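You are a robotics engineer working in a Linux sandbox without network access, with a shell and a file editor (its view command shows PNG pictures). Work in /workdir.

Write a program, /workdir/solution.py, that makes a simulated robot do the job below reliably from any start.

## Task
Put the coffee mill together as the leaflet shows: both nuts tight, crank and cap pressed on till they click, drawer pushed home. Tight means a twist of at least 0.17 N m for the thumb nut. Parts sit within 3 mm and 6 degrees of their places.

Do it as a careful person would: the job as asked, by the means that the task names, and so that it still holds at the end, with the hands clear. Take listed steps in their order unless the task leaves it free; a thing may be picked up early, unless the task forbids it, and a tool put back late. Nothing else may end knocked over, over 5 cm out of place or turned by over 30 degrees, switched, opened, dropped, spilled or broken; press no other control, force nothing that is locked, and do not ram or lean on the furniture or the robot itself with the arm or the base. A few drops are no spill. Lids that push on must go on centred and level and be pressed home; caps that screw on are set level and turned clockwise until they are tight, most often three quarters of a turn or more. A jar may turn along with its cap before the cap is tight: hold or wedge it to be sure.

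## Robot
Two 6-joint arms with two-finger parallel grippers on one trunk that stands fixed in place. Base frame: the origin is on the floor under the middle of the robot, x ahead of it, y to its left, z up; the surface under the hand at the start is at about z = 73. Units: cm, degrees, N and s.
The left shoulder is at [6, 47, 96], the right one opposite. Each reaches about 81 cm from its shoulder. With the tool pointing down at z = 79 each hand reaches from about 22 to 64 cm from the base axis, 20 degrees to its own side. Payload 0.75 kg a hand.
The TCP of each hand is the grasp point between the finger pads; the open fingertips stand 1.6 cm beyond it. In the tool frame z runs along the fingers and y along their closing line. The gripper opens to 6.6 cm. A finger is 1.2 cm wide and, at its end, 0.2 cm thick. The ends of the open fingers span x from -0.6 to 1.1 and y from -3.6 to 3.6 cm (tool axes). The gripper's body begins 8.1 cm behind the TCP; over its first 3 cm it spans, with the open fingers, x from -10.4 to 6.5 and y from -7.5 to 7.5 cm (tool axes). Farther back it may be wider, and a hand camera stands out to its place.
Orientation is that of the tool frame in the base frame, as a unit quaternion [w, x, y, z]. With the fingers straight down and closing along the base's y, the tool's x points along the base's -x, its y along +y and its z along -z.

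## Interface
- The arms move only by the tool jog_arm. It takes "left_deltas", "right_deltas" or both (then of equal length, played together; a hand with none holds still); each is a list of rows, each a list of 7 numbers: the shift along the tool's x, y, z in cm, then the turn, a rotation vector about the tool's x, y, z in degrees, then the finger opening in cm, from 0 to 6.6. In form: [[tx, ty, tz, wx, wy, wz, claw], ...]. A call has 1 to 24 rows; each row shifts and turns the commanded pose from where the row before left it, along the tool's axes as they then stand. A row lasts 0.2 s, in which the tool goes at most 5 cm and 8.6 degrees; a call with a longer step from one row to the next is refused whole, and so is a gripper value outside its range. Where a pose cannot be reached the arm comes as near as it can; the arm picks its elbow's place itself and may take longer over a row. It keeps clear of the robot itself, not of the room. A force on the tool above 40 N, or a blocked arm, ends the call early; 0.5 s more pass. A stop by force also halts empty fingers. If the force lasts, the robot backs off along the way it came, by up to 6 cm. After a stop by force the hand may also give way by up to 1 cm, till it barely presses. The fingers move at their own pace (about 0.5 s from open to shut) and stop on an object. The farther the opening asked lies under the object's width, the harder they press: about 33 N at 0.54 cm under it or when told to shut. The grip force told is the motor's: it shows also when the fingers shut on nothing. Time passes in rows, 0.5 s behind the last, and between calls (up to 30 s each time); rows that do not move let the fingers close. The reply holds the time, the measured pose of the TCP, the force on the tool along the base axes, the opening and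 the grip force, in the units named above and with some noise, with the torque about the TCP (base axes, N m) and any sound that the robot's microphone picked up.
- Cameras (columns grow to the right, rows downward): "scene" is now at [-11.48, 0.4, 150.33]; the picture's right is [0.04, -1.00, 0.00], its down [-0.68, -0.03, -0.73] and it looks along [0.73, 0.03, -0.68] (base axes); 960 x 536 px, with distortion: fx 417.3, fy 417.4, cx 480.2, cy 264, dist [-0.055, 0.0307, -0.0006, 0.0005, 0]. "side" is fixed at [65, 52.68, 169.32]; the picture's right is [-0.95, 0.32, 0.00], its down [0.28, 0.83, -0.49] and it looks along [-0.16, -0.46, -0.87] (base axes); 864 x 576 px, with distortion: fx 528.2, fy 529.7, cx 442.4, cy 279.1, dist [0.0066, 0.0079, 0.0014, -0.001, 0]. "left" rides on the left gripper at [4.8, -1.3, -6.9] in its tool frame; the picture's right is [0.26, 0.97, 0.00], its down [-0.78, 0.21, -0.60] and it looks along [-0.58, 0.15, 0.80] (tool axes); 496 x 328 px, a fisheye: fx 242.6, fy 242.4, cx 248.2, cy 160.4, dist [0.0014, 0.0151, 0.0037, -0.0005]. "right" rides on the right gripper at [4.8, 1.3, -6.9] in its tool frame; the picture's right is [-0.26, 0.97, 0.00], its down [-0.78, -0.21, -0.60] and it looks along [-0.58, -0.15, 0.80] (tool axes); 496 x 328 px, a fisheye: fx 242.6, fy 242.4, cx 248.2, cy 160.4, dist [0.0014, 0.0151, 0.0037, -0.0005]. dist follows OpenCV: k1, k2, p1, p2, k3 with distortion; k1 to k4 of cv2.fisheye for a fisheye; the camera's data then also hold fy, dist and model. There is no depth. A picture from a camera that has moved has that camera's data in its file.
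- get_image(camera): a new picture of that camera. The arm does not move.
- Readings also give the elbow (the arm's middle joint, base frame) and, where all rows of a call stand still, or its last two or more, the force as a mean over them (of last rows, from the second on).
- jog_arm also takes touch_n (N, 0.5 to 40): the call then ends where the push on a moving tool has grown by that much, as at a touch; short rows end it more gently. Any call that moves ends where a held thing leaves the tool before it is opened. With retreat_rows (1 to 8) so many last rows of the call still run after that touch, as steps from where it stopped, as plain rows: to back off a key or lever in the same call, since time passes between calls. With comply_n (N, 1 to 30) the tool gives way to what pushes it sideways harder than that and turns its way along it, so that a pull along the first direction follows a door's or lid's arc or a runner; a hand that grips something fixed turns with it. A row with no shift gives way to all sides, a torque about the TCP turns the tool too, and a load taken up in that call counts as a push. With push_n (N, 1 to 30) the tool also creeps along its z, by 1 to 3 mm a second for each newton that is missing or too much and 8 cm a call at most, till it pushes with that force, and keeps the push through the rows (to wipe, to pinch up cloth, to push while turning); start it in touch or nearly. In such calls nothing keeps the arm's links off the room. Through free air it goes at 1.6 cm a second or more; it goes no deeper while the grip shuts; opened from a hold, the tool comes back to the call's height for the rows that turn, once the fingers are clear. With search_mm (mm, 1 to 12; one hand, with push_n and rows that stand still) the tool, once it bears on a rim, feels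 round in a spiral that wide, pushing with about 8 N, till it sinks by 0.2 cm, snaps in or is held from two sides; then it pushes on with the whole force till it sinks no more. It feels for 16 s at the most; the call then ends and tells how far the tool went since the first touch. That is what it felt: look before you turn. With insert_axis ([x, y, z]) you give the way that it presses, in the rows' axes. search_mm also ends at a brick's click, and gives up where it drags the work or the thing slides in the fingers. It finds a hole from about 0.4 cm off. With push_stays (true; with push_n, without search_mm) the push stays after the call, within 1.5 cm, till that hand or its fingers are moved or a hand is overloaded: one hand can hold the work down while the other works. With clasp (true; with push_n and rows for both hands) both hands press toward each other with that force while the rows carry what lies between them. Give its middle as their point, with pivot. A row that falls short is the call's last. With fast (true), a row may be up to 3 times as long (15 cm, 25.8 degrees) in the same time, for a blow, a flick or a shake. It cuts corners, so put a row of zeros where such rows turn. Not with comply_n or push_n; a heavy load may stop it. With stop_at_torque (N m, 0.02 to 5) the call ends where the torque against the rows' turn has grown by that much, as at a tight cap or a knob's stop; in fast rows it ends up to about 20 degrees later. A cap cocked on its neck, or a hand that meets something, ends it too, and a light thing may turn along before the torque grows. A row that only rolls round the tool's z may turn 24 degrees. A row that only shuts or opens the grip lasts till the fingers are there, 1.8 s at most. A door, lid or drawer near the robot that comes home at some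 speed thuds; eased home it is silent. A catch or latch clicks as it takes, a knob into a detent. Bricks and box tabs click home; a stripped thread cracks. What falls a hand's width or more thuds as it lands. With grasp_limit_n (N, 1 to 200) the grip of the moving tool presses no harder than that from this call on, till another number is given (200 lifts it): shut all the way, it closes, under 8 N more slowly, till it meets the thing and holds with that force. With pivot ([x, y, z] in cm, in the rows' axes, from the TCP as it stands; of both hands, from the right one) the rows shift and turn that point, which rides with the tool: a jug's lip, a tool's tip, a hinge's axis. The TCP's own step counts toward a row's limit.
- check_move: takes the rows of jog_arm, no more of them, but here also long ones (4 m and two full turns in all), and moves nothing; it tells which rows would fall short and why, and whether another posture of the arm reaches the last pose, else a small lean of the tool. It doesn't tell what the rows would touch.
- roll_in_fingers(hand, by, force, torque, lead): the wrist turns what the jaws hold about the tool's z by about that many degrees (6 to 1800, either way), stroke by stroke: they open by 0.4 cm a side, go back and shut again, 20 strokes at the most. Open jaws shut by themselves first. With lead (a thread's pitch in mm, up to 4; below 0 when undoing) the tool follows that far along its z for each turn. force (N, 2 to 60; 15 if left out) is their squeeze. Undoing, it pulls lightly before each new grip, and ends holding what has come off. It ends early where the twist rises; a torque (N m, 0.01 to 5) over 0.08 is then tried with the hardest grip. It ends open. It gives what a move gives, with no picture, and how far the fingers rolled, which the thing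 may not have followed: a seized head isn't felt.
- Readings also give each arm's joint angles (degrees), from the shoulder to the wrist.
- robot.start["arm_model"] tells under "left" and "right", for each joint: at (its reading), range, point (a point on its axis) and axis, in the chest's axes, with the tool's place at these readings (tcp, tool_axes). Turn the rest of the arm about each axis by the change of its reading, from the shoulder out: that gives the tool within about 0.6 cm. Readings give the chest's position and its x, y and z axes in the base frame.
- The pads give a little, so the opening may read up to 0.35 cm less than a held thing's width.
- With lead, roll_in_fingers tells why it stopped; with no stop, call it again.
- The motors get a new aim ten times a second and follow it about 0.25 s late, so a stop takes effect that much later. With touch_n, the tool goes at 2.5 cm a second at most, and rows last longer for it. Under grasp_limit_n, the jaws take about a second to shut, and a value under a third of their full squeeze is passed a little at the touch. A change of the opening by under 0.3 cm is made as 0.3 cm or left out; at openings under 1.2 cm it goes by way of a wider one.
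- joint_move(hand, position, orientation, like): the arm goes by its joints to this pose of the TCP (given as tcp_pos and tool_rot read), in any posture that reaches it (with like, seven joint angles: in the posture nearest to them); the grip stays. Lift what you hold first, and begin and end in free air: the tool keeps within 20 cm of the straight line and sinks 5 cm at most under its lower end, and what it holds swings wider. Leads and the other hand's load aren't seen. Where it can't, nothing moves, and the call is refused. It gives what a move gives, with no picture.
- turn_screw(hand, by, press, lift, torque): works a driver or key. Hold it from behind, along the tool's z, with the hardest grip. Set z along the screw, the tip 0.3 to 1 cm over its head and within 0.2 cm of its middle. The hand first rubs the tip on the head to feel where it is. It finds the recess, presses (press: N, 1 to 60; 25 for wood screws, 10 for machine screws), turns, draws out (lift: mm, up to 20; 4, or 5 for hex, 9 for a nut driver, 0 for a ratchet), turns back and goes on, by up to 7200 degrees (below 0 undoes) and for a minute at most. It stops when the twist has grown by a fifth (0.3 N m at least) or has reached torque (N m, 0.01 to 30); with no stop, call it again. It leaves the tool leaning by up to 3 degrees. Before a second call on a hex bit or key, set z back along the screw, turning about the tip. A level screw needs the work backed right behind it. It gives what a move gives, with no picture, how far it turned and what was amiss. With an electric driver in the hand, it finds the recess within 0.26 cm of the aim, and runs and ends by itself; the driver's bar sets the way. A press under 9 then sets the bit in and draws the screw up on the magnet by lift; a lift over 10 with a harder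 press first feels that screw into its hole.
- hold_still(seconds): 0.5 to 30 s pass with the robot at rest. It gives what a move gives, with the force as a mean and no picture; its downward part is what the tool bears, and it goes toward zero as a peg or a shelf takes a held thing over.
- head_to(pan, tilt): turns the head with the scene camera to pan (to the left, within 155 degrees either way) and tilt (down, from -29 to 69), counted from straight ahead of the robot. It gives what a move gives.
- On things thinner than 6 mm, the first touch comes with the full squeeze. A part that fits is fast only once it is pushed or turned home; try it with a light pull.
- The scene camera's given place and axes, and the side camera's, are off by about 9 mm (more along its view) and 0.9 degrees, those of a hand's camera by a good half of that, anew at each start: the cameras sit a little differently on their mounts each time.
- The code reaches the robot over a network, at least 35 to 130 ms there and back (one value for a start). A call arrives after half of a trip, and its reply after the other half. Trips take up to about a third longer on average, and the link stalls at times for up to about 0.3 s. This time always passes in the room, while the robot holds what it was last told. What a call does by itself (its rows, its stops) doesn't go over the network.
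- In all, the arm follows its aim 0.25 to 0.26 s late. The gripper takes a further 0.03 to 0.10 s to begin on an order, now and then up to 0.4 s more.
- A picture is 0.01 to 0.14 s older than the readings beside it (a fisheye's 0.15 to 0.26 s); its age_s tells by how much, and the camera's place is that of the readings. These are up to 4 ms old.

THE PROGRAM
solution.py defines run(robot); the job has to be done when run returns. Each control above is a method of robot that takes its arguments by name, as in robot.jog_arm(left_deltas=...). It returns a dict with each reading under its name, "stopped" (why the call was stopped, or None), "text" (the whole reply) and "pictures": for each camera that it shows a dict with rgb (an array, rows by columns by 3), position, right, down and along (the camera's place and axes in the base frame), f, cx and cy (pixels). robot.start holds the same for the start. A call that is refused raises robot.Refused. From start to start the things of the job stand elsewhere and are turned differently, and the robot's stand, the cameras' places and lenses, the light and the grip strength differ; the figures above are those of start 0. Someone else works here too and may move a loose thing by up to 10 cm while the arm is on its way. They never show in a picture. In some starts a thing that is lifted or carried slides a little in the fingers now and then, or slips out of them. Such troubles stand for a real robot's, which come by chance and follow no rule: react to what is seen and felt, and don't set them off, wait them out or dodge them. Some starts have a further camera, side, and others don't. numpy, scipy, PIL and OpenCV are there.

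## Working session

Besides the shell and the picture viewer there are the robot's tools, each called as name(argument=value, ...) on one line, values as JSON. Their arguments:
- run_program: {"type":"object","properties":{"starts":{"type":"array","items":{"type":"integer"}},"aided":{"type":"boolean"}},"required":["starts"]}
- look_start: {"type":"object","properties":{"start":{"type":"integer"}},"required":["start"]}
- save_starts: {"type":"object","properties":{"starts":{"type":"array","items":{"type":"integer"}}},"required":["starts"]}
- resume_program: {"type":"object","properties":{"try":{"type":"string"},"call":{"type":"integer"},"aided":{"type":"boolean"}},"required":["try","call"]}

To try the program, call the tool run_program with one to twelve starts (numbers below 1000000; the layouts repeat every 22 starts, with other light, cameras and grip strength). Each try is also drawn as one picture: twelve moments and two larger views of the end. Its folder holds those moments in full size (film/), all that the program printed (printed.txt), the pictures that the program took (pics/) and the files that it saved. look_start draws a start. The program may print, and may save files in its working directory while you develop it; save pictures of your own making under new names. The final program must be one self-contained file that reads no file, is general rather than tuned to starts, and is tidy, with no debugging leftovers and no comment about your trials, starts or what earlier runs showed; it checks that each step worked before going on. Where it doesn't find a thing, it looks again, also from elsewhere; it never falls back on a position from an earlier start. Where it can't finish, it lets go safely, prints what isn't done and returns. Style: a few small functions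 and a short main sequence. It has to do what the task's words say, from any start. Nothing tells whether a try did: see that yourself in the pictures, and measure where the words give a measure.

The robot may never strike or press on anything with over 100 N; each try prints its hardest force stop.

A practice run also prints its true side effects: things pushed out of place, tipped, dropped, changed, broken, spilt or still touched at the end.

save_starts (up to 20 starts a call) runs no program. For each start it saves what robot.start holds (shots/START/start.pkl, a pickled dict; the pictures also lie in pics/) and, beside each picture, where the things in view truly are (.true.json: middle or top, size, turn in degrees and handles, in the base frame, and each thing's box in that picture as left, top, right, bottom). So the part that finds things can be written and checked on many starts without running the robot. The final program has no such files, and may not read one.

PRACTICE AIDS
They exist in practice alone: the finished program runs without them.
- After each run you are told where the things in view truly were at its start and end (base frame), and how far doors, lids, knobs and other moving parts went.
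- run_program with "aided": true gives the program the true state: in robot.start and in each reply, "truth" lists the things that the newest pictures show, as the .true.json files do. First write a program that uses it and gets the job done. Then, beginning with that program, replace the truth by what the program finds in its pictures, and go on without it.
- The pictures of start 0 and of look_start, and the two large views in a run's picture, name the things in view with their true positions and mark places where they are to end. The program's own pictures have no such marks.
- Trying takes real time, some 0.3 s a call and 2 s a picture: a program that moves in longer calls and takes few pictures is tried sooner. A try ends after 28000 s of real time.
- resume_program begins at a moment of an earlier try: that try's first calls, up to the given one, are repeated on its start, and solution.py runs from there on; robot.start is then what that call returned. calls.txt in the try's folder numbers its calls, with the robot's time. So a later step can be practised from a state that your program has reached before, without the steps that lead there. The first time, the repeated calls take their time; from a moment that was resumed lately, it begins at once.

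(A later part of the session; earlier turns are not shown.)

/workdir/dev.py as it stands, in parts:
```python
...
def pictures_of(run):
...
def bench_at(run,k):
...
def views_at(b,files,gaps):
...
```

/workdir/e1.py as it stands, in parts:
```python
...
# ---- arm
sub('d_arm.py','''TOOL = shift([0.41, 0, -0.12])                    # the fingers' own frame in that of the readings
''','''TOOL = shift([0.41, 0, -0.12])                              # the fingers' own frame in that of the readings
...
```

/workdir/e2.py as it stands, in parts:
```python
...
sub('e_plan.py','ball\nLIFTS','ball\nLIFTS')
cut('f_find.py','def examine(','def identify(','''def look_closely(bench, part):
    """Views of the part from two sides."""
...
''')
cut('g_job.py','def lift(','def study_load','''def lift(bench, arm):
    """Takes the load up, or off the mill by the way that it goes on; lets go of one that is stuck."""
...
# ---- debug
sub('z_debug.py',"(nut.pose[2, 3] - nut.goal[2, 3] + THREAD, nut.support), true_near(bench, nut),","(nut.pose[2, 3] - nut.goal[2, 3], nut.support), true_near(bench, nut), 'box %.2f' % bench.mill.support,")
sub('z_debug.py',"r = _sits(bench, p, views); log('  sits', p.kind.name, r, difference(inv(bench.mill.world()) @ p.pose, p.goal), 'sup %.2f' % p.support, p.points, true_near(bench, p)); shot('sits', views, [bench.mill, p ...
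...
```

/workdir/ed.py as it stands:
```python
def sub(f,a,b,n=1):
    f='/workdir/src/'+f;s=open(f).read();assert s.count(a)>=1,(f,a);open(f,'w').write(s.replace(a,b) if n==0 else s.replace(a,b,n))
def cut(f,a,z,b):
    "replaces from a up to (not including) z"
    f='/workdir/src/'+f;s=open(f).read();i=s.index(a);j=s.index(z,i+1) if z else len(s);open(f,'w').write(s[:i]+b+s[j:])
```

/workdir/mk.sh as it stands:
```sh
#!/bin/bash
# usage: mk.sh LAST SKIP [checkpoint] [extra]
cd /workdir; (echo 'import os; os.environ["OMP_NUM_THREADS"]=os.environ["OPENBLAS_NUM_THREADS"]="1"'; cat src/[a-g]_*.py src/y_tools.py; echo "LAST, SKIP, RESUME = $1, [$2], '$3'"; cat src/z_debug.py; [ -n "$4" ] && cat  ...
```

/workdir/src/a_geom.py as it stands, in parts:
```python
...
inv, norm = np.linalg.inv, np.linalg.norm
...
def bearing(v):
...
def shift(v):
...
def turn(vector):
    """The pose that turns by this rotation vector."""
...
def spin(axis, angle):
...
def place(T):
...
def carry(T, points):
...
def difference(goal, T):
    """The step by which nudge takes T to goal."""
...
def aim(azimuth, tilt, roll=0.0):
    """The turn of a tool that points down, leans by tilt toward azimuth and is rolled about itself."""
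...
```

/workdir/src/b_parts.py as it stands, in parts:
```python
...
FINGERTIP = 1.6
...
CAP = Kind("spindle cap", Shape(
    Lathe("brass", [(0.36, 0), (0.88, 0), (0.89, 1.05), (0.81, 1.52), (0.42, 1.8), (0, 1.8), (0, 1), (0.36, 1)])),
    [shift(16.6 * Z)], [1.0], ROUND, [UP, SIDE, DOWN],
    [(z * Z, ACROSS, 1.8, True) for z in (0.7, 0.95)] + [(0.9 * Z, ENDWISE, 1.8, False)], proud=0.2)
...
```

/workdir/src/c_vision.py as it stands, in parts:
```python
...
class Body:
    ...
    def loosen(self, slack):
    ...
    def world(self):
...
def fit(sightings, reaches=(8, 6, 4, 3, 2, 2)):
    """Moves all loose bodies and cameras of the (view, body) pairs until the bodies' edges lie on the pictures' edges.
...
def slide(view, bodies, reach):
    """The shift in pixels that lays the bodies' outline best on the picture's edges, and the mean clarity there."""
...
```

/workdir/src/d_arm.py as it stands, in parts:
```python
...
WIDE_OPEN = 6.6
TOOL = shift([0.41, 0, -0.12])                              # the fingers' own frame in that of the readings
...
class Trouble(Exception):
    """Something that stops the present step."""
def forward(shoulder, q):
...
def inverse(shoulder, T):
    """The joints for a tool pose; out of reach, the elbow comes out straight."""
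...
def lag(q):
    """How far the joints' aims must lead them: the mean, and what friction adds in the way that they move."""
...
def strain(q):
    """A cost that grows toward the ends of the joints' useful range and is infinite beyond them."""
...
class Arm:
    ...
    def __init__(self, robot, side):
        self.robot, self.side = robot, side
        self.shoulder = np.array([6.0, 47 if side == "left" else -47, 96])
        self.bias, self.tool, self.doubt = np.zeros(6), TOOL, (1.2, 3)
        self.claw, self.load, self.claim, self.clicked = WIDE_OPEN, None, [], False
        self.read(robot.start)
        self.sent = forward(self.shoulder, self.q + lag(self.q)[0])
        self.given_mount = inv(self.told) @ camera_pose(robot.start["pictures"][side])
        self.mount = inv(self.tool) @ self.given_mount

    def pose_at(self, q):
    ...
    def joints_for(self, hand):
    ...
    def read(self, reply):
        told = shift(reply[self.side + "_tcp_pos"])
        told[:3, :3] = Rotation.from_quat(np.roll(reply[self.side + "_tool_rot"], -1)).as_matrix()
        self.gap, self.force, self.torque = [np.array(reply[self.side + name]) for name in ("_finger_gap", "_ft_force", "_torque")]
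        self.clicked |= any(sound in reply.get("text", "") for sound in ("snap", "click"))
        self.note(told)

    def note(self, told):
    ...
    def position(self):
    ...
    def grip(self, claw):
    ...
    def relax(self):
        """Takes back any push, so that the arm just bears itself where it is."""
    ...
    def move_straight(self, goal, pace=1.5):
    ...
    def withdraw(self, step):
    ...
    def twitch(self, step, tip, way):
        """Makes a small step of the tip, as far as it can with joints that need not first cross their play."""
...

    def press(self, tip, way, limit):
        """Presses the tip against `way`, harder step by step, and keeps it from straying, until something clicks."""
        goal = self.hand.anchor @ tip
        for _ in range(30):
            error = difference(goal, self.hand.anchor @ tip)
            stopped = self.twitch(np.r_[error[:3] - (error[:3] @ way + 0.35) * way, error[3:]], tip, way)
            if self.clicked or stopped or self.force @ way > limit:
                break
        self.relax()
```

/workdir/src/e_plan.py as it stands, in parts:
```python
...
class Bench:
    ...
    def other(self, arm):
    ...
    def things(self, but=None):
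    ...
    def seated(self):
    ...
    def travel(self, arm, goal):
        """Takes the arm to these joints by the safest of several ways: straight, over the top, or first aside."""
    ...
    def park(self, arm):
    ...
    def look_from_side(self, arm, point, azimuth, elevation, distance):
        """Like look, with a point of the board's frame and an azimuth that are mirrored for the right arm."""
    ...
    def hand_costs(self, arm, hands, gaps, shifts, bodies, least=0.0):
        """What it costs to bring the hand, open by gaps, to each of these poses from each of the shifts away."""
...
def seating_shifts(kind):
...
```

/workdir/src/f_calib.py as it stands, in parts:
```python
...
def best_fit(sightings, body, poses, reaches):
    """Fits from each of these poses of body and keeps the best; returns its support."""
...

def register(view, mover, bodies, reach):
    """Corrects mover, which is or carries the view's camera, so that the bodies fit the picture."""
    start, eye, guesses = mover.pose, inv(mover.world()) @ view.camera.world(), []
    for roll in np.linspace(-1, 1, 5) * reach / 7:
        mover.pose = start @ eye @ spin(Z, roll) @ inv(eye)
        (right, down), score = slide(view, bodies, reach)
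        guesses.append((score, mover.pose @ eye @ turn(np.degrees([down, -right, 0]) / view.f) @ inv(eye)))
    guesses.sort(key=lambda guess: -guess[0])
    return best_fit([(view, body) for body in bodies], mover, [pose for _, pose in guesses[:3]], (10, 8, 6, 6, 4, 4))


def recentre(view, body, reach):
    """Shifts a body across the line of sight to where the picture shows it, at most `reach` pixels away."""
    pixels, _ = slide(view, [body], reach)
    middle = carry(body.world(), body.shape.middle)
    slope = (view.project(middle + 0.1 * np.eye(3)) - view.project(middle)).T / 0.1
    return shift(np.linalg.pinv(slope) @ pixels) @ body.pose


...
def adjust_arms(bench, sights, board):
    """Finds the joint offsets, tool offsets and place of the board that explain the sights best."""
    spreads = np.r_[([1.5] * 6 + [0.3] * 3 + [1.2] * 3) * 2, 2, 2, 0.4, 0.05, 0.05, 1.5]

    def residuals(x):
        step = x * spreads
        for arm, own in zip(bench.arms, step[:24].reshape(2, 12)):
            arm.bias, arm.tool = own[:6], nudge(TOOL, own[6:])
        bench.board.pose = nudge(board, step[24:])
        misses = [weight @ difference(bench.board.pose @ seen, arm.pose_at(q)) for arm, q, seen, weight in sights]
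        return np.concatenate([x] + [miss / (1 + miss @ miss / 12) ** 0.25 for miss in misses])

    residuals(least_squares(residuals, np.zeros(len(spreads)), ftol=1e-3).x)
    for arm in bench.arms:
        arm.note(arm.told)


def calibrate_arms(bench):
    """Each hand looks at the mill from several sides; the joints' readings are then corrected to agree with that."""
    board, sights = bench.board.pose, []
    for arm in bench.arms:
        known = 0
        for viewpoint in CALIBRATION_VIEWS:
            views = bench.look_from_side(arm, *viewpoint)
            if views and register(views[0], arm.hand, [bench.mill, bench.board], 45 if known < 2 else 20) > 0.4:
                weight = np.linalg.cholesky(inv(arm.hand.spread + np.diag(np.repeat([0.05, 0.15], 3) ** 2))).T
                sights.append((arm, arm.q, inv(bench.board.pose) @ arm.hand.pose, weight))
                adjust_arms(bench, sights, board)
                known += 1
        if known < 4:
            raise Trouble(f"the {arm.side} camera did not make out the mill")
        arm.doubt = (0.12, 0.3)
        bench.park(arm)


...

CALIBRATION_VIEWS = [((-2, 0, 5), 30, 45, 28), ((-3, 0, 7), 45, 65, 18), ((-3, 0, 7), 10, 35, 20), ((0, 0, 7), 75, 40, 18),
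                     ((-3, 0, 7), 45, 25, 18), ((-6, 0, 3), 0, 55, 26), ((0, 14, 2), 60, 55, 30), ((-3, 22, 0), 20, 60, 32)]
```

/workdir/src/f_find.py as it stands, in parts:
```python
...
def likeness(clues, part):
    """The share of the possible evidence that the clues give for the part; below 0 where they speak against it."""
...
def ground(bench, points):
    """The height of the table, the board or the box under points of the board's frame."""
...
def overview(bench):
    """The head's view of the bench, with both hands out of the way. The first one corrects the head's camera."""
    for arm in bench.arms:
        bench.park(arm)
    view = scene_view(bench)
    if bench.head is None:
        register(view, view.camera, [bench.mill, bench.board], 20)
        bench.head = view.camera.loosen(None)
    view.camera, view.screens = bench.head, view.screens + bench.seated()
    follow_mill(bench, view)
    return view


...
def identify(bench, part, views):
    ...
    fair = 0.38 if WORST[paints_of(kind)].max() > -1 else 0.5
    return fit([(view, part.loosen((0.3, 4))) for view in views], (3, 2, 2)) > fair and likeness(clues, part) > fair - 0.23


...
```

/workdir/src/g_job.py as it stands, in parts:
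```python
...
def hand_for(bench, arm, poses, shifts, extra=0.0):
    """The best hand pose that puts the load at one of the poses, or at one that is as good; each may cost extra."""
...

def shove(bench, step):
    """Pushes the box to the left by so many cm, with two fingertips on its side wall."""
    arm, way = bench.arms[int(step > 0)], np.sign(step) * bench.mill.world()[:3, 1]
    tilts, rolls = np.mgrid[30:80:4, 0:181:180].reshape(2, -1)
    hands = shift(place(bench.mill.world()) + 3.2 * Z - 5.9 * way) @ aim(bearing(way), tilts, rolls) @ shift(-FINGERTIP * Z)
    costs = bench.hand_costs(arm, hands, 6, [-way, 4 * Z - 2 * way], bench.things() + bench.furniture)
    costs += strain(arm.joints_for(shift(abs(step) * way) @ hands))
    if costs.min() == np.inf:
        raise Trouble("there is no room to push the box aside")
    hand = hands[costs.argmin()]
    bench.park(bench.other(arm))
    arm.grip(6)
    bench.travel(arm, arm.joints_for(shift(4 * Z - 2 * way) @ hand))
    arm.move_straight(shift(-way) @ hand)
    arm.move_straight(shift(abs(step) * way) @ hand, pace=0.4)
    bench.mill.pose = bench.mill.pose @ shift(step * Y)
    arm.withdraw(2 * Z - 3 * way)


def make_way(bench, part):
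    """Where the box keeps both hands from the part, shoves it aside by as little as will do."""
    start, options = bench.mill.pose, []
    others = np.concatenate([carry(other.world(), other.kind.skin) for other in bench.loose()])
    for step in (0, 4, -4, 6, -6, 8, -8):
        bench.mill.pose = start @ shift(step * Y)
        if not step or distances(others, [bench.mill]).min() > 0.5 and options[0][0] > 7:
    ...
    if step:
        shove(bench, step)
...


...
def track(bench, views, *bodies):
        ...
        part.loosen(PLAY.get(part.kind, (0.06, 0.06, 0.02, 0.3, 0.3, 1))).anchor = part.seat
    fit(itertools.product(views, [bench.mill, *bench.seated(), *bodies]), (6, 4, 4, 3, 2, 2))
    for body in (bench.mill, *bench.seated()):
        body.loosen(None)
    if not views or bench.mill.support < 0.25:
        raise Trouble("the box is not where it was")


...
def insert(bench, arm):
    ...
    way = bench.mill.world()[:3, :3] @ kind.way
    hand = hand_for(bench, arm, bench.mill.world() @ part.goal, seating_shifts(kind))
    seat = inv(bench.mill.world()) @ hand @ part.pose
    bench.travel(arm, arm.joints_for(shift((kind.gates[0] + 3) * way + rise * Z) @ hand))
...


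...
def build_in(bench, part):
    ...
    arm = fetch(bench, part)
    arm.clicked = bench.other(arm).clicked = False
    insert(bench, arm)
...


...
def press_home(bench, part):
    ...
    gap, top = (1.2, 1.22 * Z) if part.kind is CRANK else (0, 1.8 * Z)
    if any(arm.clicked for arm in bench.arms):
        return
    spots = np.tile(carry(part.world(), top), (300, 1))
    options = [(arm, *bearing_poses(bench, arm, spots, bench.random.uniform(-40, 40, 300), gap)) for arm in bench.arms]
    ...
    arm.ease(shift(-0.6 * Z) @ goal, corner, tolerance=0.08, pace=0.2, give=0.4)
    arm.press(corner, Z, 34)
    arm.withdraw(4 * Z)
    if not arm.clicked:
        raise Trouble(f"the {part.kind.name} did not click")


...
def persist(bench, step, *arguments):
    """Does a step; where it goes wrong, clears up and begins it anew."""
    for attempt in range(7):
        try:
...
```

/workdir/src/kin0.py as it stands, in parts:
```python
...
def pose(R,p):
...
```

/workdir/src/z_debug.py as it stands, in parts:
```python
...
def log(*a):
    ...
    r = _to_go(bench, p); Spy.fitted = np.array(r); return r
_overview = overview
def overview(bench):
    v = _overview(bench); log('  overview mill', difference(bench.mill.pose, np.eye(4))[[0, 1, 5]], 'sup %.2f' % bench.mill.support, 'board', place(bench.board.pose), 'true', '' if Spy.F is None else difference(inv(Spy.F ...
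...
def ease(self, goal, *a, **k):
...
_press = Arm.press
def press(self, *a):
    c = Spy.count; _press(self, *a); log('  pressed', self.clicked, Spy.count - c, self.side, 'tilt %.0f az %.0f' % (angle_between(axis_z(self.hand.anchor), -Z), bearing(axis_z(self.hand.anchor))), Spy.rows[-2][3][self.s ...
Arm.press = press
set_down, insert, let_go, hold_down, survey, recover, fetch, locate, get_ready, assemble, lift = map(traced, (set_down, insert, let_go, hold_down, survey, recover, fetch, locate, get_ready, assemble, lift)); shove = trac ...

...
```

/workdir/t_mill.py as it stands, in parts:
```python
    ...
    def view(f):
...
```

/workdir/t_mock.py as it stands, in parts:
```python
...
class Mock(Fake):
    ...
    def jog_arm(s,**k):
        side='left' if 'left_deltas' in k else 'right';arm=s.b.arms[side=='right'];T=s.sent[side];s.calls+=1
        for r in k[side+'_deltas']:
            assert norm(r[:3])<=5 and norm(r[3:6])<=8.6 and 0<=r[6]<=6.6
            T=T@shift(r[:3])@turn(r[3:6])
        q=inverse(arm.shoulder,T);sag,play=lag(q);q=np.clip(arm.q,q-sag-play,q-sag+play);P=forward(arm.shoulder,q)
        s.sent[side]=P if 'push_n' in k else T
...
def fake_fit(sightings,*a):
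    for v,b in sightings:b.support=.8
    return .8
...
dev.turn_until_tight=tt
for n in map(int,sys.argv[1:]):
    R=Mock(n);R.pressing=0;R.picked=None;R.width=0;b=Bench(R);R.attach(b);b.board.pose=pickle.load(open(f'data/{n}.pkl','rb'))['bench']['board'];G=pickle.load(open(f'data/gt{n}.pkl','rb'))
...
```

```bash
cd /workdir && python3 - <<'EOF'
from ed import *
# 1 clicks
sub('d_arm.py','self.claw, self.load, self.claim, self.clicked = WIDE_OPEN, None, [], False','self.claw, self.load, self.claim, self.clicks = WIDE_OPEN, None, [], 0')
sub('d_arm.py','self.clicked |= any(','self.clicks += any(')
cut('d_arm.py','    def press(self',None,'''    def press(self, tip, way, limit):
        """Presses the tip against `way`, harder step by step, and keeps it from straying, until something clicks."""
        goal, heard = self.hand.anchor @ tip, self.clicks
        for _ in range(30):
            error = difference(goal, self.hand.anchor @ tip)
            stopped = self.twitch(np.r_[error[:3] - (error[:3] @ way + 0.35) * way, error[3:]], tip, way)
            if self.clicks > heard or stopped or self.force @ way > limit:
                break
        self.relax()
''')
sub('g_job.py','arm.clicked = bench.other(arm).clicked = False','arm.clicks = bench.other(arm).clicks = 0')
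sub('g_job.py','''    if any(arm.clicked for arm in bench.arms):
        return
''','')
sub('g_job.py','''    arm.press(corner, Z, 34)
    arm.withdraw(4 * Z)
    if not arm.clicked:''','''    arm.press(corner, Z, 20 if part.kind is CAP and arm.clicks + bench.other(arm).clicks else 34)
    arm.withdraw(4 * Z)
    if not arm.clicks + bench.other(arm).clicks:''')
# 2 track
sub('g_job.py','    fit(itertools.product(views, [bench.mill, *bench.seated(), *bodies]), (6, 4, 4, 3, 2, 2))','    support = fit(itertools.product(views, [bench.mill, *bench.seated(), *bodies]), (6, 4, 4, 3, 2, 2))')
sub('g_job.py','    if not views or bench.mill.support < 0.25:','    if not views or (bench.mill.support if bench.mill.points > 40 else support) < 0.25:')
# 3 identify
sub('f_find.py','''    return fit([(view, part.loosen((0.3, 4))) for view in views], (3, 2, 2)) > fair and likeness(clues, part) > fair - 0.23
''','''    good = fit([(view, part.loosen((0.3, 4))) for view in views], (3, 2, 2)) > fair and likeness(clues, part) > fair - 0.23
    skin = carry(inv(bench.board.pose) @ part.pose, kind.skin)
    afloat = (skin[:, 2] - ground(bench, skin)).min()
    part.pose = shift(-afloat * Z * (abs(afloat) < 0.6)) @ part.pose
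    return good
''')
# 4 insert
sub('g_job.py','''    hand = hand_for(bench, arm, bench.mill.world() @ part.goal, seating_shifts(kind))
''','''    tips = np.array([0 * X, X, -X, Y, -Y])
    hand = hand_for(bench, arm, bench.mill.world() @ part.goal @ turn(3 * tips), seating_shifts(kind), 4 * norm(tips, axis=1))
''')
# 5 shove
cut('g_job.py','def shove(','def make_way','''def shove(bench, step):
    """Pushes the box to the left by so many cm, with two fingertips on its side wall."""
    arm, way = bench.arms[int(step > 0)], np.sign(step) * bench.board.pose[:3, 1]
    heels, tilts, rolls = np.mgrid[-35:36:7, 30:80:4, 0:181:180].reshape(3, -1)
    turns = spin(way, heels) @ aim(bearing(way), tilts, rolls)
    hands = shift(place(bench.mill.world()) + 3.6 * Z - 5.9 * way) @ turns @ shift(-FINGERTIP * Z)
    costs = bench.hand_costs(arm, hands, 6, [-1.5 * way, 4 * Z - 2.5 * way], bench.things() + bench.furniture)
    costs += strain(arm.joints_for(shift(abs(step) * way) @ hands)) + 0.02 * np.abs(heels)
    if costs.min() == np.inf:
        raise Trouble("there is no room to push the box aside")
    hand = hands[costs.argmin()]
    bench.park(bench.other(arm))
    arm.grip(6)
    bench.travel(arm, arm.joints_for(shift(4 * Z - 2.5 * way) @ hand))
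    arm.move_straight(shift(-1.5 * way) @ hand)
    arm.ease(shift(abs(step) * way) @ hand, way=-way, tolerance=0.4, pace=0.5, give=3)
    bench.mill.pose = shift(np.sign(step) * max(0, (arm.position() - place(hand)) @ way) * Y) @ bench.mill.pose
    arm.relax()
    arm.withdraw(2 * Z - 3 * way)


''')
sub('g_job.py','bench.mill.pose = start @ shift(step * Y)','bench.mill.pose = shift(step * Y) @ start')
sub('g_job.py','for attempt in range(7):','for attempt in range(10):')
# 6 get_ready
cut('f_calib.py','def register(','def recentre','''def register(view, mover, bodies, reach):
    """Corrects mover, which is or carries the view's camera, so that the bodies fit the picture."""
    start, eye, guesses = mover.pose, inv(mover.world()) @ view.camera.world(), []
    for roll, ahead in itertools.product(np.linspace(-1, 1, 5) * reach / 7, np.linspace(-1, 1, 3) * reach / 18):
        mover.pose = start @ eye @ shift(ahead * Z) @ spin(Z, roll) @ inv(eye)
        (right, down), score = slide(view, bodies, reach)
        guesses.append((score, mover.pose @ eye @ turn(np.degrees([down, -right, 0]) / view.f) @ inv(eye)))
    guesses.sort(key=lambda guess: -guess[0])
    return best_fit([(view, body) for body in bodies], mover, [pose for _, pose in guesses[:5]], (10, 8, 6, 6, 4, 4))


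''')
cut('f_calib.py','        known = 0\n','        arm.doubt','''        known = set()
        for viewpoint in 2 * CALIBRATION_VIEWS:
            views = [] if viewpoint in known else bench.look_from_side(arm, *viewpoint)
            if views and register(views[0], arm.hand, [bench.mill, bench.board], 50 if len(known) < 2 else 20) > 0.4:
                weight = np.linalg.cholesky(inv(arm.hand.spread + np.diag(np.repeat([0.05, 0.15], 3) ** 2))).T
                sights.append((arm, arm.q, inv(bench.board.pose) @ arm.hand.pose, weight))
                adjust_arms(bench, sights, board)
                known.add(viewpoint)
        if len(known) < 4:
            raise Trouble(f"the {arm.side} camera did not make out the mill")
''')
cut('f_calib.py','CALIBRATION_VIEWS = [',None,'''CALIBRATION_VIEWS = [((-3, 22, 0), 20, 60, 32), ((0, 14, 2), 60, 55, 30), ((-2, 0, 5), 30, 45, 28), ((-6, 0, 3), 0, 55, 26),
                     ((-3, 0, 7), 45, 65, 18), ((-3, 0, 7), 10, 35, 20), ((0, 0, 7), 75, 40, 18), ((-3, 0, 7), 45, 25, 18)]
''')
sub('z_debug.py','set_down, insert, let_go, hold_down, survey, recover, fetch, locate, get_ready, assemble, lift = map(traced, (set_down, insert, let_go, hold_down, survey,','set_down, insert, let_go, share_work, survey, recover, fetch, locate, get_ready, assemble, lift = map(traced, (set_down, insert, let_go, share_work, survey,')
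sub('z_debug.py',"log('  pressed', self.clicked,","log('  pressed', self.clicks,")
sub('z_debug.py',"_overview = overview\n","""_register = register
def register(view, mover, bodies, reach):
    was = mover.pose; s = _register(view, mover, bodies, reach); log('  register', reach, 'sup %.2f' % s, difference(mover.pose, was), 'board', place(bodies[1].pose)); return s
_overview = overview
""")
EOF
grep -n "clicked" src/*.py | grep -v exp0; grep -n "register\|look_from\|get_image" runs/038_start42/calls.txt | head -30; ls runs/038_start42/pics | head -40
```

```text
4:4 10.0 s get_image
6:6 12.0 s get_image
8:8 13.3 s get_image
10:10 16.6 s get_image
12:12 17.9 s get_image
15:15 25.9 s get_image
17:17 30.9 s get_image
21:21 37.8 s get_image
24:24 45.1 s get_image
29:29 54.7 s get_image
34:34 68.0 s get_image
36:36 72.8 s get_image
38:38 79.0 s get_image
43:43 87.0 s get_image
45:45 89.0 s get_image
47:47 90.2 s get_image
49:49 93.8 s get_image
51:51 95.1 s get_image
54:54 104.6 s get_image
60:60 120.7 s get_image
64:64 129.0 s get_image
69:69 142.1 s get_image
73:73 149.9 s get_image
76:76 156.3 s get_image
78:78 161.6 s get_image
80:80 164.9 s get_image
85:85 172.7 s get_image
87:87 174.6 s get_image
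89:89 175.9 s get_image
91:91 179.0 s get_image
000_left.json
000_left.png
000_right.json
000_right.png
000_scene.json
000_scene.png
000_side.json
000_side.png
005_scene.json
005_scene.png
007_left.json
007_left.png
009_left.json
009_left.png
012_right.json
012_right.png
014_right.json
014_right.png
018_left.json
018_left.png
021_left.json
021_left.png
026_left.json
026_left.png
030_left.json
030_left.png
036_left.json
036_left.png
043_left.json
043_left.png
046_left.json
046_left.png
049_left.json
049_left.png
055_scene.json
055_scene.png
057_left.json
057_left.png
059_left.json
059_left.png
```

```bash
cd /workdir && cat > t_a.py <<'EOF'
from dev import *
rng=np.random.default_rng(int(sys.argv[1]))
tot={}
for run in sys.argv[2:]:
    P=pictures_of(run);fs=[P[k] for k in sorted(P)][5:21]
    for k,f in enumerate(fs):
        if 'scene' in f: continue
        b=bench_at(run,0)
        for p in b.parts: p.pose=np.eye(4)
        a=b.arms['right' in os.path.basename(f)];o=b.other(a);o.note(o.pose_at(o.joints_for(shift([33,0.85*o.shoulder[1],104])@aim(0,0))))
        v=views_at(b,[f],[5.5])[0];good=inv(b.board.pose)@a.hand.pose;d=norm(v.eye()-place(b.board.pose)-4*Z)
        a.bias=np.zeros(6);a.tool=TOOL;a.doubt=(1.2,3);ang=rng.uniform(0,360);b.board.pose=shift(spin(Z,ang)[:3,0]*4.5)@b.board.pose
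        v=views_at(b,[f],[5.5])[0];t=time.time()
        s=register(v,a.hand,[b.mill,b.board],50);e=difference(inv(b.board.pose)@a.hand.pose,good)
        ok=norm(e[:3])<1;tot.setdefault(k%8,[]).append((ok,s>.4))
        if not ok: print(run,k,'dist %.0f sup %.2f'%(d,s),e,'%.1fs'%(time.time()-t))
for k,v in tot.items(): print(k,np.array(v).sum(0),len(v),'false',sum((not a) and b for a,b in v))
EOF
(python3 t_a.py 1 038_start22 038_start25 038_start33 038_start34 038_start35 > /tmp/a1 &  python3 t_a.py 2 038_start36 038_start37 038_start38 038_start39 038_start43 > /tmp/a2; wait); cat /tmp/a1 /tmp/a2
```

```text
038_start22 0 dist 29 sup 0.47 [ 1.07  0.55  0.43 -1.86  3.69 -0.17] 1.9s
038_start22 1 dist 23 sup 0.29 [-1.11  1.03  0.39 -6.04 -4.08  0.72] 1.8s
038_start22 2 dist 24 sup 0.36 [-0.19 -3.37 -0.85 -0.19 -1.9  -0.02] 1.7s
038_start22 4 dist 25 sup 0.36 [-0.05 -1.16  0.26  0.48  0.42  0.25] 2.0s
038_start22 6 dist 38 sup 0.37 [-0.01  1.27 -1.74 -5.41  1.31  1.32] 1.5s
038_start22 9 dist 22 sup 0.27 [-2.09 -1.59 -1.58 -0.14 -6.07 -0.07] 1.3s
038_start22 10 dist 25 sup 0.31 [-0.01  5.77  0.07  0.13  0.11  0.23] 1.5s
038_start22 11 dist 21 sup 0.33 [ 1.32 -0.57  0.47 -0.31  3.47  7.5 ] 1.5s
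038_start22 12 dist 25 sup 0.32 [ 0.39 -6.48  0.22 -1.01  1.3   0.07] 1.5s
038_start25 1 dist 22 sup 0.36 [ 1.45  0.09 -0.28 -3.2   5.4   1.03] 1.4s
038_start25 4 dist 25 sup 0.27 [ 0.38  6.48 -0.43 -3.59  1.76  0.29] 1.9s
038_start25 7 dist 41 sup 0.34 [-2.03  0.03  0.54 -1.27  2.09  3.74] 1.3s
038_start25 11 dist 21 sup 0.29 [ 0.19 -1.52 -0.11  3.06  0.2   2.01] 1.8s
038_start25 13 dist 29 sup 0.26 [-5.06  0.95  2.78 -5.78 -6.31 -4.68] 1.4s
038_start33 1 dist 22 sup 0.38 [-0.27  1.6  -0.09 -6.27 -0.52  1.69] 1.8s
038_start33 2 dist 25 sup 0.31 [ 0.47  3.39  0.49 -9.21  2.66 -9.15] 1.7s
038_start33 3 dist 23 sup 0.28 [-1.91  2.87  0.77 -9.04 -0.92  1.58] 1.8s
038_start33 4 dist 25 sup 0.35 [-1.09  0.69  0.53 -0.19 -3.93 -0.11] 2.0s
038_start33 9 dist 23 sup 0.28 [-1.83  3.75 -3.08 -0.93 -4.6   0.08] 1.8s
038_start33 11 dist 21 sup 0.32 [-0.78 -5.93  0.38 -5.5  -1.12 -4.01] 1.8s
038_start33 12 dist 24 sup 0.33 [-0.02  1.42 -0.03 -2.1  -0.18 -3.16] 2.2s
038_start33 13 dist 29 sup 0.42 [ 0.96  1.17  0.64 -3.15  3.04 -1.93] 1.9s
038_start34 1 dist 23 sup 0.24 [-1.74  0.72 -2.8  -3.29 -3.94  0.44] 2.2s
038_start34 2 dist 24 sup 0.26 [ 1.73  3.88 -0.79 -0.03  3.47 -2.17] 2.1s
038_start34 3 dist 22 sup 0.30 [-0.87  5.66  1.12 -1.26  0.12 -0.74] 1.8s
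038_start34 4 dist 25 sup 0.28 [-1.26 -0.73  0.98  4.26 -3.87  0.35] 2.3s
038_start34 5 dist 29 sup 0.29 [-0.04  4.21 -0.63 -3.41  0.38 -2.51] 1.5s
038_start34 8 dist 31 sup 0.35 [-0.51  1.36  0.32 -4.14 -1.41 -0.61] 1.8s
038_start34 9 dist 22 sup 0.24 [ -1.6    1.96  -0.15 -15.24  -5.69   2.39] 1.6s
038_start34 10 dist 25 sup 0.29 [-1.01  0.8  -0.14 -1.85 -4.46 -2.64] 1.7s
038_start34 11 dist 21 sup 0.28 [ 1.4   0.01 -0.07  0.25  3.15  2.92] 1.8s
038_start34 12 dist 26 sup 0.30 [ 1.21 -1.96 -0.6   1.74  2.35  2.34] 1.8s
038_start34 13 dist 29 sup 0.38 [-1.35  0.18 -1.04 -0.5  -5.24 -0.29] 1.3s
038_start35 3 dist 24 sup 0.35 [ 1.8   1.38 -1.45 -2.13  1.65 -1.65] 1.8s
038_start35 4 dist 24 sup 0.32 [ 0.09  1.62 -0.6  -5.12  0.42 -0.03] 1.9s
038_start35 8 dist 29 sup 0.46 [-0.15  2.21  0.22 -6.49 -0.7  -0.63] 1.7s
038_start35 11 dist 21 sup 0.27 [-2.15  0.13 -0.22  0.31 -7.8  -5.43] 2.1s
038_start35 13 dist 29 sup 0.35 [-2.49  0.69 -0.91 -0.53 -7.62 -1.8 ] 1.5s
038_start35 14 dist 38 sup 0.38 [-0.31  4.2   0.12 -8.2  -0.49 -1.39] 1.7s
0 [7 9] 10 false 2
1 [3 3] 10 false 0
2 [5 5] 10 false 0
3 [2 2] 10 false 0
4 [2 2] 10 false 0
5 [5 6] 10 false 1
6 [8 8] 10 false 0
7 [9 9] 10 false 0
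038_start36 1 dist 22 sup 0.25 [ 0.58 -4.96 -0.    1.52  1.99 -0.28] 1.4s
038_start36 3 dist 21 sup 0.20 [-2.6  -5.29 -1.52  0.95 -2.2   5.44] 1.6s
038_start36 4 dist 25 sup 0.32 [ 0.7   3.09 -0.27 -2.37  2.55 -0.25] 1.9s
038_start36 6 dist 38 sup 0.49 [-0.46 -0.92  0.51  2.08 -0.39  1.57] 1.9s
038_start36 8 dist 31 sup 0.25 [ 0.81 -5.71  0.31 -1.35  2.14  0.68] 1.8s
038_start36 11 dist 22 sup 0.23 [ 0.06 -3.24 -1.6  -4.06 -0.07 -0.15] 1.6s
038_start36 12 dist 24 sup 0.24 [ 2.46 -2.57 -0.66 -2.96  8.63  0.75] 1.6s
038_start36 15 dist 40 sup 0.41 [ 1.22  0.76  1.13 -1.94  3.31  0.04] 1.2s
038_start37 3 dist 24 sup 0.32 [-0.8  -6.5  -1.36  1.55 -0.01 -0.63] 1.6s
038_start37 6 dist 38 sup 0.29 [-2.16  0.53 -1.02 -4.68  0.62  5.16] 1.6s
038_start37 9 dist 22 sup 0.25 [-3.08  1.08 -2.61  0.11 -9.52 -0.02] 1.6s
038_start37 11 dist 22 sup 0.33 [-0.1   1.84  0.14 -8.29 -0.46 -2.02] 1.6s
038_start37 13 dist 29 sup 0.35 [-1.38 -1.19 -1.17  4.34 -5.43  1.49] 1.4s
038_start37 14 dist 38 sup 0.34 [-1.21 -2.43 -1.45  5.97 -2.28 -1.11] 1.6s
038_start37 15 dist 41 sup 0.33 [-2.87  3.19  2.67 -3.77 -5.05 -0.77] 1.2s
038_start38 0 dist 31 sup 0.41 [ 1.05  1.05  0.94 -2.74  4.14 -0.64] 1.8s
038_start38 1 dist 23 sup 0.26 [ 0.07  4.93  0.35  0.6   0.16 -0.07] 1.9s
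038_start38 2 dist 25 sup 0.35 [ 0.23  1.17  0.27 -3.72  1.71 -2.13] 1.8s
038_start38 4 dist 25 sup 0.28 [ 0.93  1.6   1.38 -0.18  3.56 -0.15] 2.1s
038_start38 6 dist 38 sup 0.39 [-0.33  1.37 -1.63 -5.71  0.1   0.94] 1.5s
038_start38 8 dist 30 sup 0.30 [-1.22  1.79  0.54 -5.4  -3.36 -0.6 ] 1.8s
038_start38 9 dist 23 sup 0.38 [ 1.14  0.66  0.16 -2.16  3.81  0.32] 1.4s
038_start38 10 dist 25 sup 0.27 [-0.1   4.15 -1.18 -2.29 -3.14 -1.98] 1.8s
038_start38 11 dist 21 sup 0.24 [ 1.38 -0.55  0.98 -0.19  5.59  4.06] 1.7s
038_start38 12 dist 24 sup 0.27 [ 1.01  0.86 -0.2   0.07  1.28  2.13] 2.2s
038_start39 1 dist 23 sup 0.34 [-0.98 -0.23  1.59  0.42 -3.77  0.04] 1.7s
038_start39 2 dist 25 sup 0.35 [ 0.51  1.61 -0.43 -5.04  0.17 -5.3 ] 1.9s
038_start39 5 dist 29 sup 0.38 [ 0.61  0.91  0.91 -3.64  3.85 -1.06] 1.6s
038_start39 7 dist 40 sup 0.31 [-4.99  1.91  2.98  1.28 -1.99  2.38] 1.2s
038_start39 8 dist 30 sup 0.45 [ 1.34  1.73  1.02 -4.85  4.46 -0.67] 1.7s
038_start39 9 dist 22 sup 0.43 [ 0.71  1.3   0.31 -6.19  2.43  1.38] 1.5s
038_start39 11 dist 24 sup 0.29 [-1.98 -1.34 -0.91  1.77 -0.85 -1.32] 1.8s
038_start39 13 dist 29 sup 0.42 [-0.59 -1.01  0.25  3.06 -1.35  1.42] 1.3s
038_start43 1 dist 23 sup 0.27 [-2.49  0.73 -2.9  -2.37 -7.5   0.48] 1.9s
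038_start43 3 dist 25 sup 0.43 [ 0.76  0.12  0.66  0.69  1.58 -0.29] 1.6s
038_start43 11 dist 21 sup 0.27 [ 3.66  0.03 -0.1  -0.22  9.22 -0.09] 1.7s
038_start43 12 dist 24 sup 0.32 [-0.93  0.43 -1.05 -0.23 -3.01 -0.47] 1.7s
0 [6 8] 10 false 2
1 [3 4] 10 false 1
2 [7 7] 10 false 0
3 [2 2] 10 false 1
4 [5 5] 10 false 0
5 [7 8] 10 false 1
6 [6 7] 10 false 1
7 [7 8] 10 false 1
```

```bash
cd /workdir && python3 - <<'EOF'
from ed import *
sub('f_calib.py','''    for roll, ahead in itertools.product(np.linspace(-1, 1, 5) * reach / 7, np.linspace(-1, 1, 3) * reach / 18):
        mover.pose = start @ eye @ shift(ahead * Z) @ spin(Z, roll) @ inv(eye)
''','''    for x, y, roll in itertools.product((-1, 0, 1), (-1, 0, 1), np.linspace(-1, 1, 5) * reach / 7):
        mover.pose = shift(mover.slack[:3] * [x, y, 0]) @ start @ eye @ spin(Z, roll) @ inv(eye)
''')
sub('f_calib.py','''            if views and register(views[0], arm.hand, [bench.mill, bench.board], 50 if len(known) < 2 else 20) > 0.4:
''','''            hand = arm.hand if sights else arm.hand.loosen((3.2, 3.2, 1.2, 3, 3, 3))    # the head may have misjudged the board
            if views and register(views[0], hand, [bench.mill, bench.board], 42 if len(known) < 2 else 20) > 0.4:
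''')
sub('f_calib.py','* 2, 2, 2, 0.4, 0.05, 0.05, 1.5]','* 2, 2.5, 2.5, 0.4, 0.05, 0.05, 1.5]')
EOF
sed -i 's/a.doubt=(1.2,3)/a.doubt=(3.2,3.2,1.2,3,3,3)/; s/\[b.mill,b.board\],50)/[b.mill,b.board],42)/; s/if not ok: print/if not ok or s<.5: print/' t_a.py
(python3 t_a.py 1 038_start22 038_start25 038_start33 038_start34 038_start35 > /tmp/a1 &  python3 t_a.py 2 038_start36 038_start37 038_start38 038_start39 038_start43 > /tmp/a2; wait); cat /tmp/a1 /tmp/a2
```

```text
038_start22 3 dist 23 sup 0.32 [-0.02  1.16 -0.39 -6.26 -0.07  1.02] 3.8s
038_start22 7 dist 41 sup 0.49 [-0.16  0.23 -0.13 -0.47 -0.3  -0.23] 2.1s
038_start25 7 dist 41 sup 0.38 [-0.51  0.88  0.02 -2.58  3.    1.33] 2.4s
038_start34 15 dist 41 sup 0.49 [ 0.14 -0.14 -0.13  0.27 -0.15 -0.1 ] 2.6s
0 [10 10] 10 false 0
1 [10 10] 10 false 0
2 [10 10] 10 false 0
3 [9 9] 10 false 0
4 [10 10] 10 false 0
5 [10 10] 10 false 0
6 [10 10] 10 false 0
7 [9 9] 10 false 0
038_start36 4 dist 25 sup 0.42 [ 0.04  0.93  0.19 -0.27  0.14 -0.21] 4.2s
038_start36 7 dist 40 sup 0.48 [ 0.06 -0.02 -0.06 -0.04 -0.18  0.24] 3.0s
038_start36 9 dist 22 sup 0.45 [ 0.6   0.62 -0.03 -4.29  2.15  1.08] 2.9s
038_start36 12 dist 24 sup 0.48 [ 0.44  0.26  0.11 -1.18  1.2   0.19] 3.8s
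038_start38 12 dist 24 sup 0.31 [ 1.01  0.62 -0.38  0.26  0.96  2.38] 3.9s
038_start39 7 dist 40 sup 0.49 [ 0.09 -0.1   0.16  0.1   0.15  0.35] 2.3s
0 [10 10] 10 false 0
1 [10 10] 10 false 0
2 [10 10] 10 false 0
3 [10 10] 10 false 0
4 [9 9] 10 false 0
5 [10 10] 10 false 0
6 [10 10] 10 false 0
7 [10 10] 10 false 0
```

```bash
cd /workdir && python3 - <<'EOF'
from ed import *
cut('f_calib.py','CALIBRATION_VIEWS = [',None,'''CALIBRATION_VIEWS = [((-2, 0, 5), 30, 45, 28), ((-6, 0, 3), 0, 55, 26), ((0, 14, 2), 60, 55, 30), ((-3, 22, 0), 20, 60, 32),
                     ((-3, 0, 7), 45, 65, 18), ((-3, 0, 7), 10, 35, 20), ((0, 0, 7), 75, 40, 18), ((-3, 0, 7), 45, 25, 18)]
''')
sub('f_find.py','register(view, view.camera, [bench.mill, bench.board], 20)','register(view, view.camera, [bench.mill, bench.board], 30)')
EOF
sed -i 's/for v,b in sightings:b.support=.8/for v,b in sightings:b.support=.8;b.points=100/' t_mock.py
(timeout 560 python3 t_mock.py 3 21 11 > /tmp/a1 2>&1 &  timeout 560 python3 t_mock.py 20 13 15 > /tmp/a2 2>&1; wait); cat /tmp/a1 /tmp/a2
```

```text
3 burr spindle pick l calls 34 1s
3 burr ring pick r calls 88 1s
3 bean hopper pick r calls 145 1s
3 thumb nut pick r turn l 5 tilt 42 elbow [56. 53.] pitch [34. 38.]Setback: the hand cannot get at the thumb nut.
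Setback: no free way for the right arm.
 turn l 5 tilt 42 elbow [56. 53.] pitch [34. 38.]Setback: the hand cannot get at the thumb nut.
 turn l 5 tilt 42 elbow [56. 53.] pitch [34. 38.]Setback: the hand cannot get at the thumb nut.
 turn l 5 tilt 42 elbow [56. 53.] pitch [34. 38.]Setback: the hand cannot get at the thumb nut.
 turn l 5 tilt 42 elbow [56. 53.] pitch [34. 38.]Setback: the hand cannot get at the thumb nut.
 turn l 5 tilt 42 elbow [56. 53.] pitch [34. 38.]Setback: the hand cannot get at the thumb nut.
 turn l 5 tilt 42 elbow [56. 53.] pitch [34. 38.]Setback: the hand cannot get at the thumb nut.
 turn l 5 tilt 42 elbow [56. 53.] pitch [34. 38.]Setback: the hand cannot get at the thumb nut.
 turn l 5 tilt 42 elbow [56. 53.] pitch [34. 38.]Setback: the hand cannot get at the thumb nut.
Traceback (most recent call last):
  File "/workdir/t_mock.py", line 54, in <module>
    t=time.time();print(n,p.kind.name,end='');persist(b,assemble,p);print(' calls',R.calls,'%.0fs'%(time.time()-t))
                                              ~~~~~~~^^^^^^^^^^^^^^
  File "/workdir/src/g_job.py", line 525, in persist
    raise Trouble("too many setbacks")
dev.Trouble: too many setbacks
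20 burr spindle pick l calls 36 1s
20 burr ring pick l pick r calls 115 2s
20 bean hopper pick r calls 171 1s
20 thumb nut pick r turn l 5 tilt 42 elbow [56. 53.] pitch [33. 38.]Setback: the hand cannot get at the thumb nut.
 turn l 5 tilt 42 elbow [56. 53.] pitch [33. 38.]Setback: the hand cannot get at the thumb nut.
 turn l 5 tilt 42 elbow [56. 53.] pitch [33. 38.]Setback: the hand cannot get at the thumb nut.
 turn l 5 tilt 42 elbow [56. 53.] pitch [33. 38.]Setback: the hand cannot get at the thumb nut.
 turn l 5 tilt 42 elbow [56. 53.] pitch [33. 38.]Setback: the hand cannot get at the thumb nut.
 turn l 5 tilt 42 elbow [56. 53.] pitch [33. 38.]Setback: the hand cannot get at the thumb nut.
 turn l 5 tilt 42 elbow [56. 53.] pitch [33. 38.]Setback: the hand cannot get at the thumb nut.
 turn l 5 tilt 42 elbow [56. 53.] pitch [33. 38.]Setback: the hand cannot get at the thumb nut.
 turn l 5 tilt 42 elbow [56. 53.] pitch [33. 38.]Setback: the hand cannot get at the thumb nut.
 turn l 5 tilt 42 elbow [56. 53.] pitch [33. 38.]Setback: the hand cannot get at the thumb nut.
Traceback (most recent call last):
  File "/workdir/t_mock.py", line 54, in <module>
    t=time.time();print(n,p.kind.name,end='');persist(b,assemble,p);print(' calls',R.calls,'%.0fs'%(time.time()-t))
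                                              ~~~~~~~^^^^^^^^^^^^^^
  File "/workdir/src/g_job.py", line 525, in persist
    raise Trouble("too many setbacks")
dev.Trouble: too many setbacks
```

```bash
cd /workdir && sed 's/^for n in map/_st=dev.stroke\ndef st(a,h,c,f):\n    print(difference(h[0],a.hand.anchor),c,f)\n    try: return _st(a,h,c,f)\n    except Trouble: print("after",difference(h[0],a.hand.anchor));sys.exit()\ndev.stroke=st\nfor n in map/' t_mock.py > t_b.py && python3 t_b.py 20 | tail; diff <(sed -n '/^def stroke/,/^def screw_down/p' bak/src_2350/g_job.py) /dev/null | head -70
```

```text
20 burr spindle pick l calls 36 1s
20 burr ring pick l pick r calls 115 2s
20 bean hopper pick r calls 171 1s
20 thumb nut pick r turn l 5 tilt 42 elbow [56. 53.] pitch [33. 38.][-0.   0.  -2.1  0.   0.  -0. ] 3.4 [0. 0. 0.]
[-0.   -0.06  1.27 -0.78 -0.53 -0.12] 3.4 [0. 0. 0.]
after [-0.   -0.06  1.27 -0.78 -0.53 -0.12]
1,32d0
< def stroke(arm, hands, claw, force):
<     """Swings the hand through these poses with this claw. Returns the twist at the end, or None where it lost hold."""
<     if norm(place(hands[0]) - arm.position()) > 0.25:
<         arm.ease(hands[0], tolerance=0.15)
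<     if norm(place(hands[0]) - arm.position()) > 0.6:
<         raise Trouble("the hand cannot get at the thumb nut")
<     with contextlib.suppress(Trouble):
<         arm.follow(arm.joints_for(hands[1:]), 20, claw, force)
<         return arm.torque[2] if claw or is_holding(arm, 2.4) else None
< 
< 
< def turn_until_tight(bench, arm, nut, grasps):
<     """Turns the nut stroke by stroke. Three strokes with open fingers first show what twist the arm reads by itself."""
<     twists, first = [], 0
<     for count in range(9 * 360 // (SWING_STEP * (len(grasps) - 1))):
<         if count % 5 == 0:
<             track(bench, [bench.snap(arm)])
<             height = np.clip(to_go(bench, nut)[0], 0, NUT.proud)
<             nut.seat = shift(height * Z) @ nut.goal
<             hands = arm.corrected(bench.mill.world() @ nut.seat) @ grasps
<         twists.append(stroke(arm, hands[first:], 0 if count > 2 else NUT_OPENING, -5 * Z * (count > 2 and height > 0.5)))
<         if twists[-1] is None or nut.support < 0.3:
<             raise Trouble("the fingers lost hold of the thumb nut")
<         rises = (np.array(twists[-20:]) - np.median(twists[:3])) * (height < 0.25)
<         first = -3 if rises[-1] > SNUG else 0
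<         arm.follow(arm.joints_for(hands[first:-1][::-1]), 20, NUT_OPENING)
<         if np.sum(rises > TIGHT) >= 3 or np.sum(rises > SNUG) >= 14:
<             return
<     raise Trouble("the thumb nut did not come tight")
< 
< 
< def screw_down(bench, nut):
```

```bash
cd /workdir && python3 - <<'EOF'
from ed import *
sub('g_job.py','''    if norm(place(hands[0]) - arm.position()) > 0.25:
        arm.ease(hands[0], tolerance=0.15)
    if norm(place(hands[0]) - arm.position()) > 0.6:''','''    off = arm.position() - place(hands[0])
    if norm(off) > 0.25:
        arm.ease(hands[0], way=np.sign(off[2]) * Z, tolerance=0.15)
    if norm(arm.position() - place(hands[0])) > 0.6:''')
s=open('t_mock.py').read()
s=s.replace("T=s.sent[side];s.calls+=1","T=s.sent[side];s.calls+=1;q=arm.q").replace("""            T=T@shift(r[:3])@turn(r[3:6])
        q=inverse(arm.shoulder,T);sag,play=lag(q);q=np.clip(arm.q,q-sag-play,q-sag+play);P=forward(arm.shoulder,q)""","""            T=T@shift(r[:3])@turn(r[3:6]);a=inverse(arm.shoulder,T);sag,play=lag(a);q=np.clip(q,a-sag-play,a-sag+play)
        P=forward(arm.shoulder,q)""")
open('t_mock.py','w').write(s)
EOF
(timeout 560 python3 t_mock.py 3 21 11 > /tmp/a1 2>&1 &  timeout 560 python3 t_mock.py 20 13 15 > /tmp/a2 2>&1; wait); cat /tmp/a1 /tmp/a2
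```

```text
3 burr spindle pick l calls 36 1s
3 burr ring pick r calls 89 1s
3 bean hopper pick r calls 147 1s
3 thumb nut pick r turn l 5 tilt 42 elbow [56. 53.] pitch [34. 38.] calls 247 4s
3 thumb nut pick r turn r 5 tilt 60 elbow [57. 90.] pitch [63. 22.] calls 351 3s
3 hopper lid pick r calls 406 1s
3 setting collar pick r calls 460 1s
3 mill crank pick l pick l pick r calls 580 4s
3 spindle cap pick r calls 636 1s
3 grounds drawer pick r calls 730 1s
 box [0. 0. 0.]
21 burr spindle pick l calls 36 1s
21 burr ring pick r calls 91 1s
21 bean hopper pick r calls 149 1s
21 thumb nut pick r turn l 5 tilt 44 elbow [56. 53.] pitch [32. 36.] calls 249 4s
21 thumb nut pick r turn r 5 tilt 60 elbow [56. 90.] pitch [64. 22.] calls 350 3s
21 hopper lid pick r calls 408 1s
21 setting collar pick r calls 460 1s
21 mill crank pick l pick r calls 551 2s
21 spindle cap pick r calls 609 1s
21 grounds drawer pick l pick r calls 727 2s
 box [0. 0. 0.]
11 burr spindle pick l calls 35 1s
11 burr ring pick l calls 87 1s
11 bean hopper pick r calls 145 1s
11 thumb nut pick r turn l 5 tilt 34 elbow [58. 60.] pitch [43. 40.] calls 244 4s
11 thumb nut pick r turn r 5 tilt 60 elbow [51. 84.] pitch [60. 17.] calls 344 3s
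11 hopper lid pick r calls 399 1s
11 setting collar pick r calls 449 1s
11 mill crank pick l pick r calls 536 2s
11 spindle cap pick r calls 594 1s
11 grounds drawer pick r calls 687 1s
 box [0. 0. 0.]
20 burr spindle pick l calls 36 1s
20 burr ring pick l pick r calls 115 2s
20 bean hopper pick r calls 171 1s
20 thumb nut pick r turn l 5 tilt 42 elbow [56. 53.] pitch [33. 38.] calls 270 3s
20 thumb nut pick r turn r 5 tilt 60 elbow [58. 90.] pitch [63. 22.] calls 371 3s
20 hopper lid pick r calls 428 1s
20 setting collar pick r calls 478 2s
20 mill crank pick l pick r calls 569 3s
20 spindle cap pick r calls 629 1s
20 grounds drawer pick r calls 728 2s
 box [0. 0. 0.]
13 burr spindle pick l calls 35 0s
13 burr ring pick l calls 89 1s
13 bean hopper pick r calls 146 1s
13 thumb nut pick r turn l 5 tilt 36 elbow [61. 62.] pitch [39. 37.] calls 243 4s
13 thumb nut pick r turn r 4 tilt 48 elbow [51. 76.] pitch [56. 21.] calls 342 3s
13 hopper lid pick r calls 398 1s
13 setting collar pick r calls 446 2s
13 mill crank pick l pick r pick l calls 564 4s
13 spindle cap shove 6 pick r calls 645 1s
13 grounds drawer pick r calls 745 2s
 shove -5.92344416343899 box [0.   0.01 0.  ]
15 burr spindle pick l calls 35 1s
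15 burr ring pick l calls 86 1s
15 bean hopper pick r calls 144 1s
15 thumb nut pick r pick l turn l 5 tilt 34 elbow [60. 62.] pitch [42. 39.] calls 266 8s
15 thumb nut pick r turn r 4 tilt 60 elbow [56. 83.] pitch [56. 21.] calls 366 3s
15 hopper lid pick r calls 421 1s
15 setting collar pick r calls 471 1s
15 mill crank pick l pick l pick r calls 592 5s
15 spindle cap pick r calls 650 1s
15 grounds drawer pick l calls 751 2s
 box [0. 0. 0.]
```

```bash
cd /workdir && cp -r src bak/src_0010 && ./mk.sh 10 ""
```

```text
2067 solution.py
```

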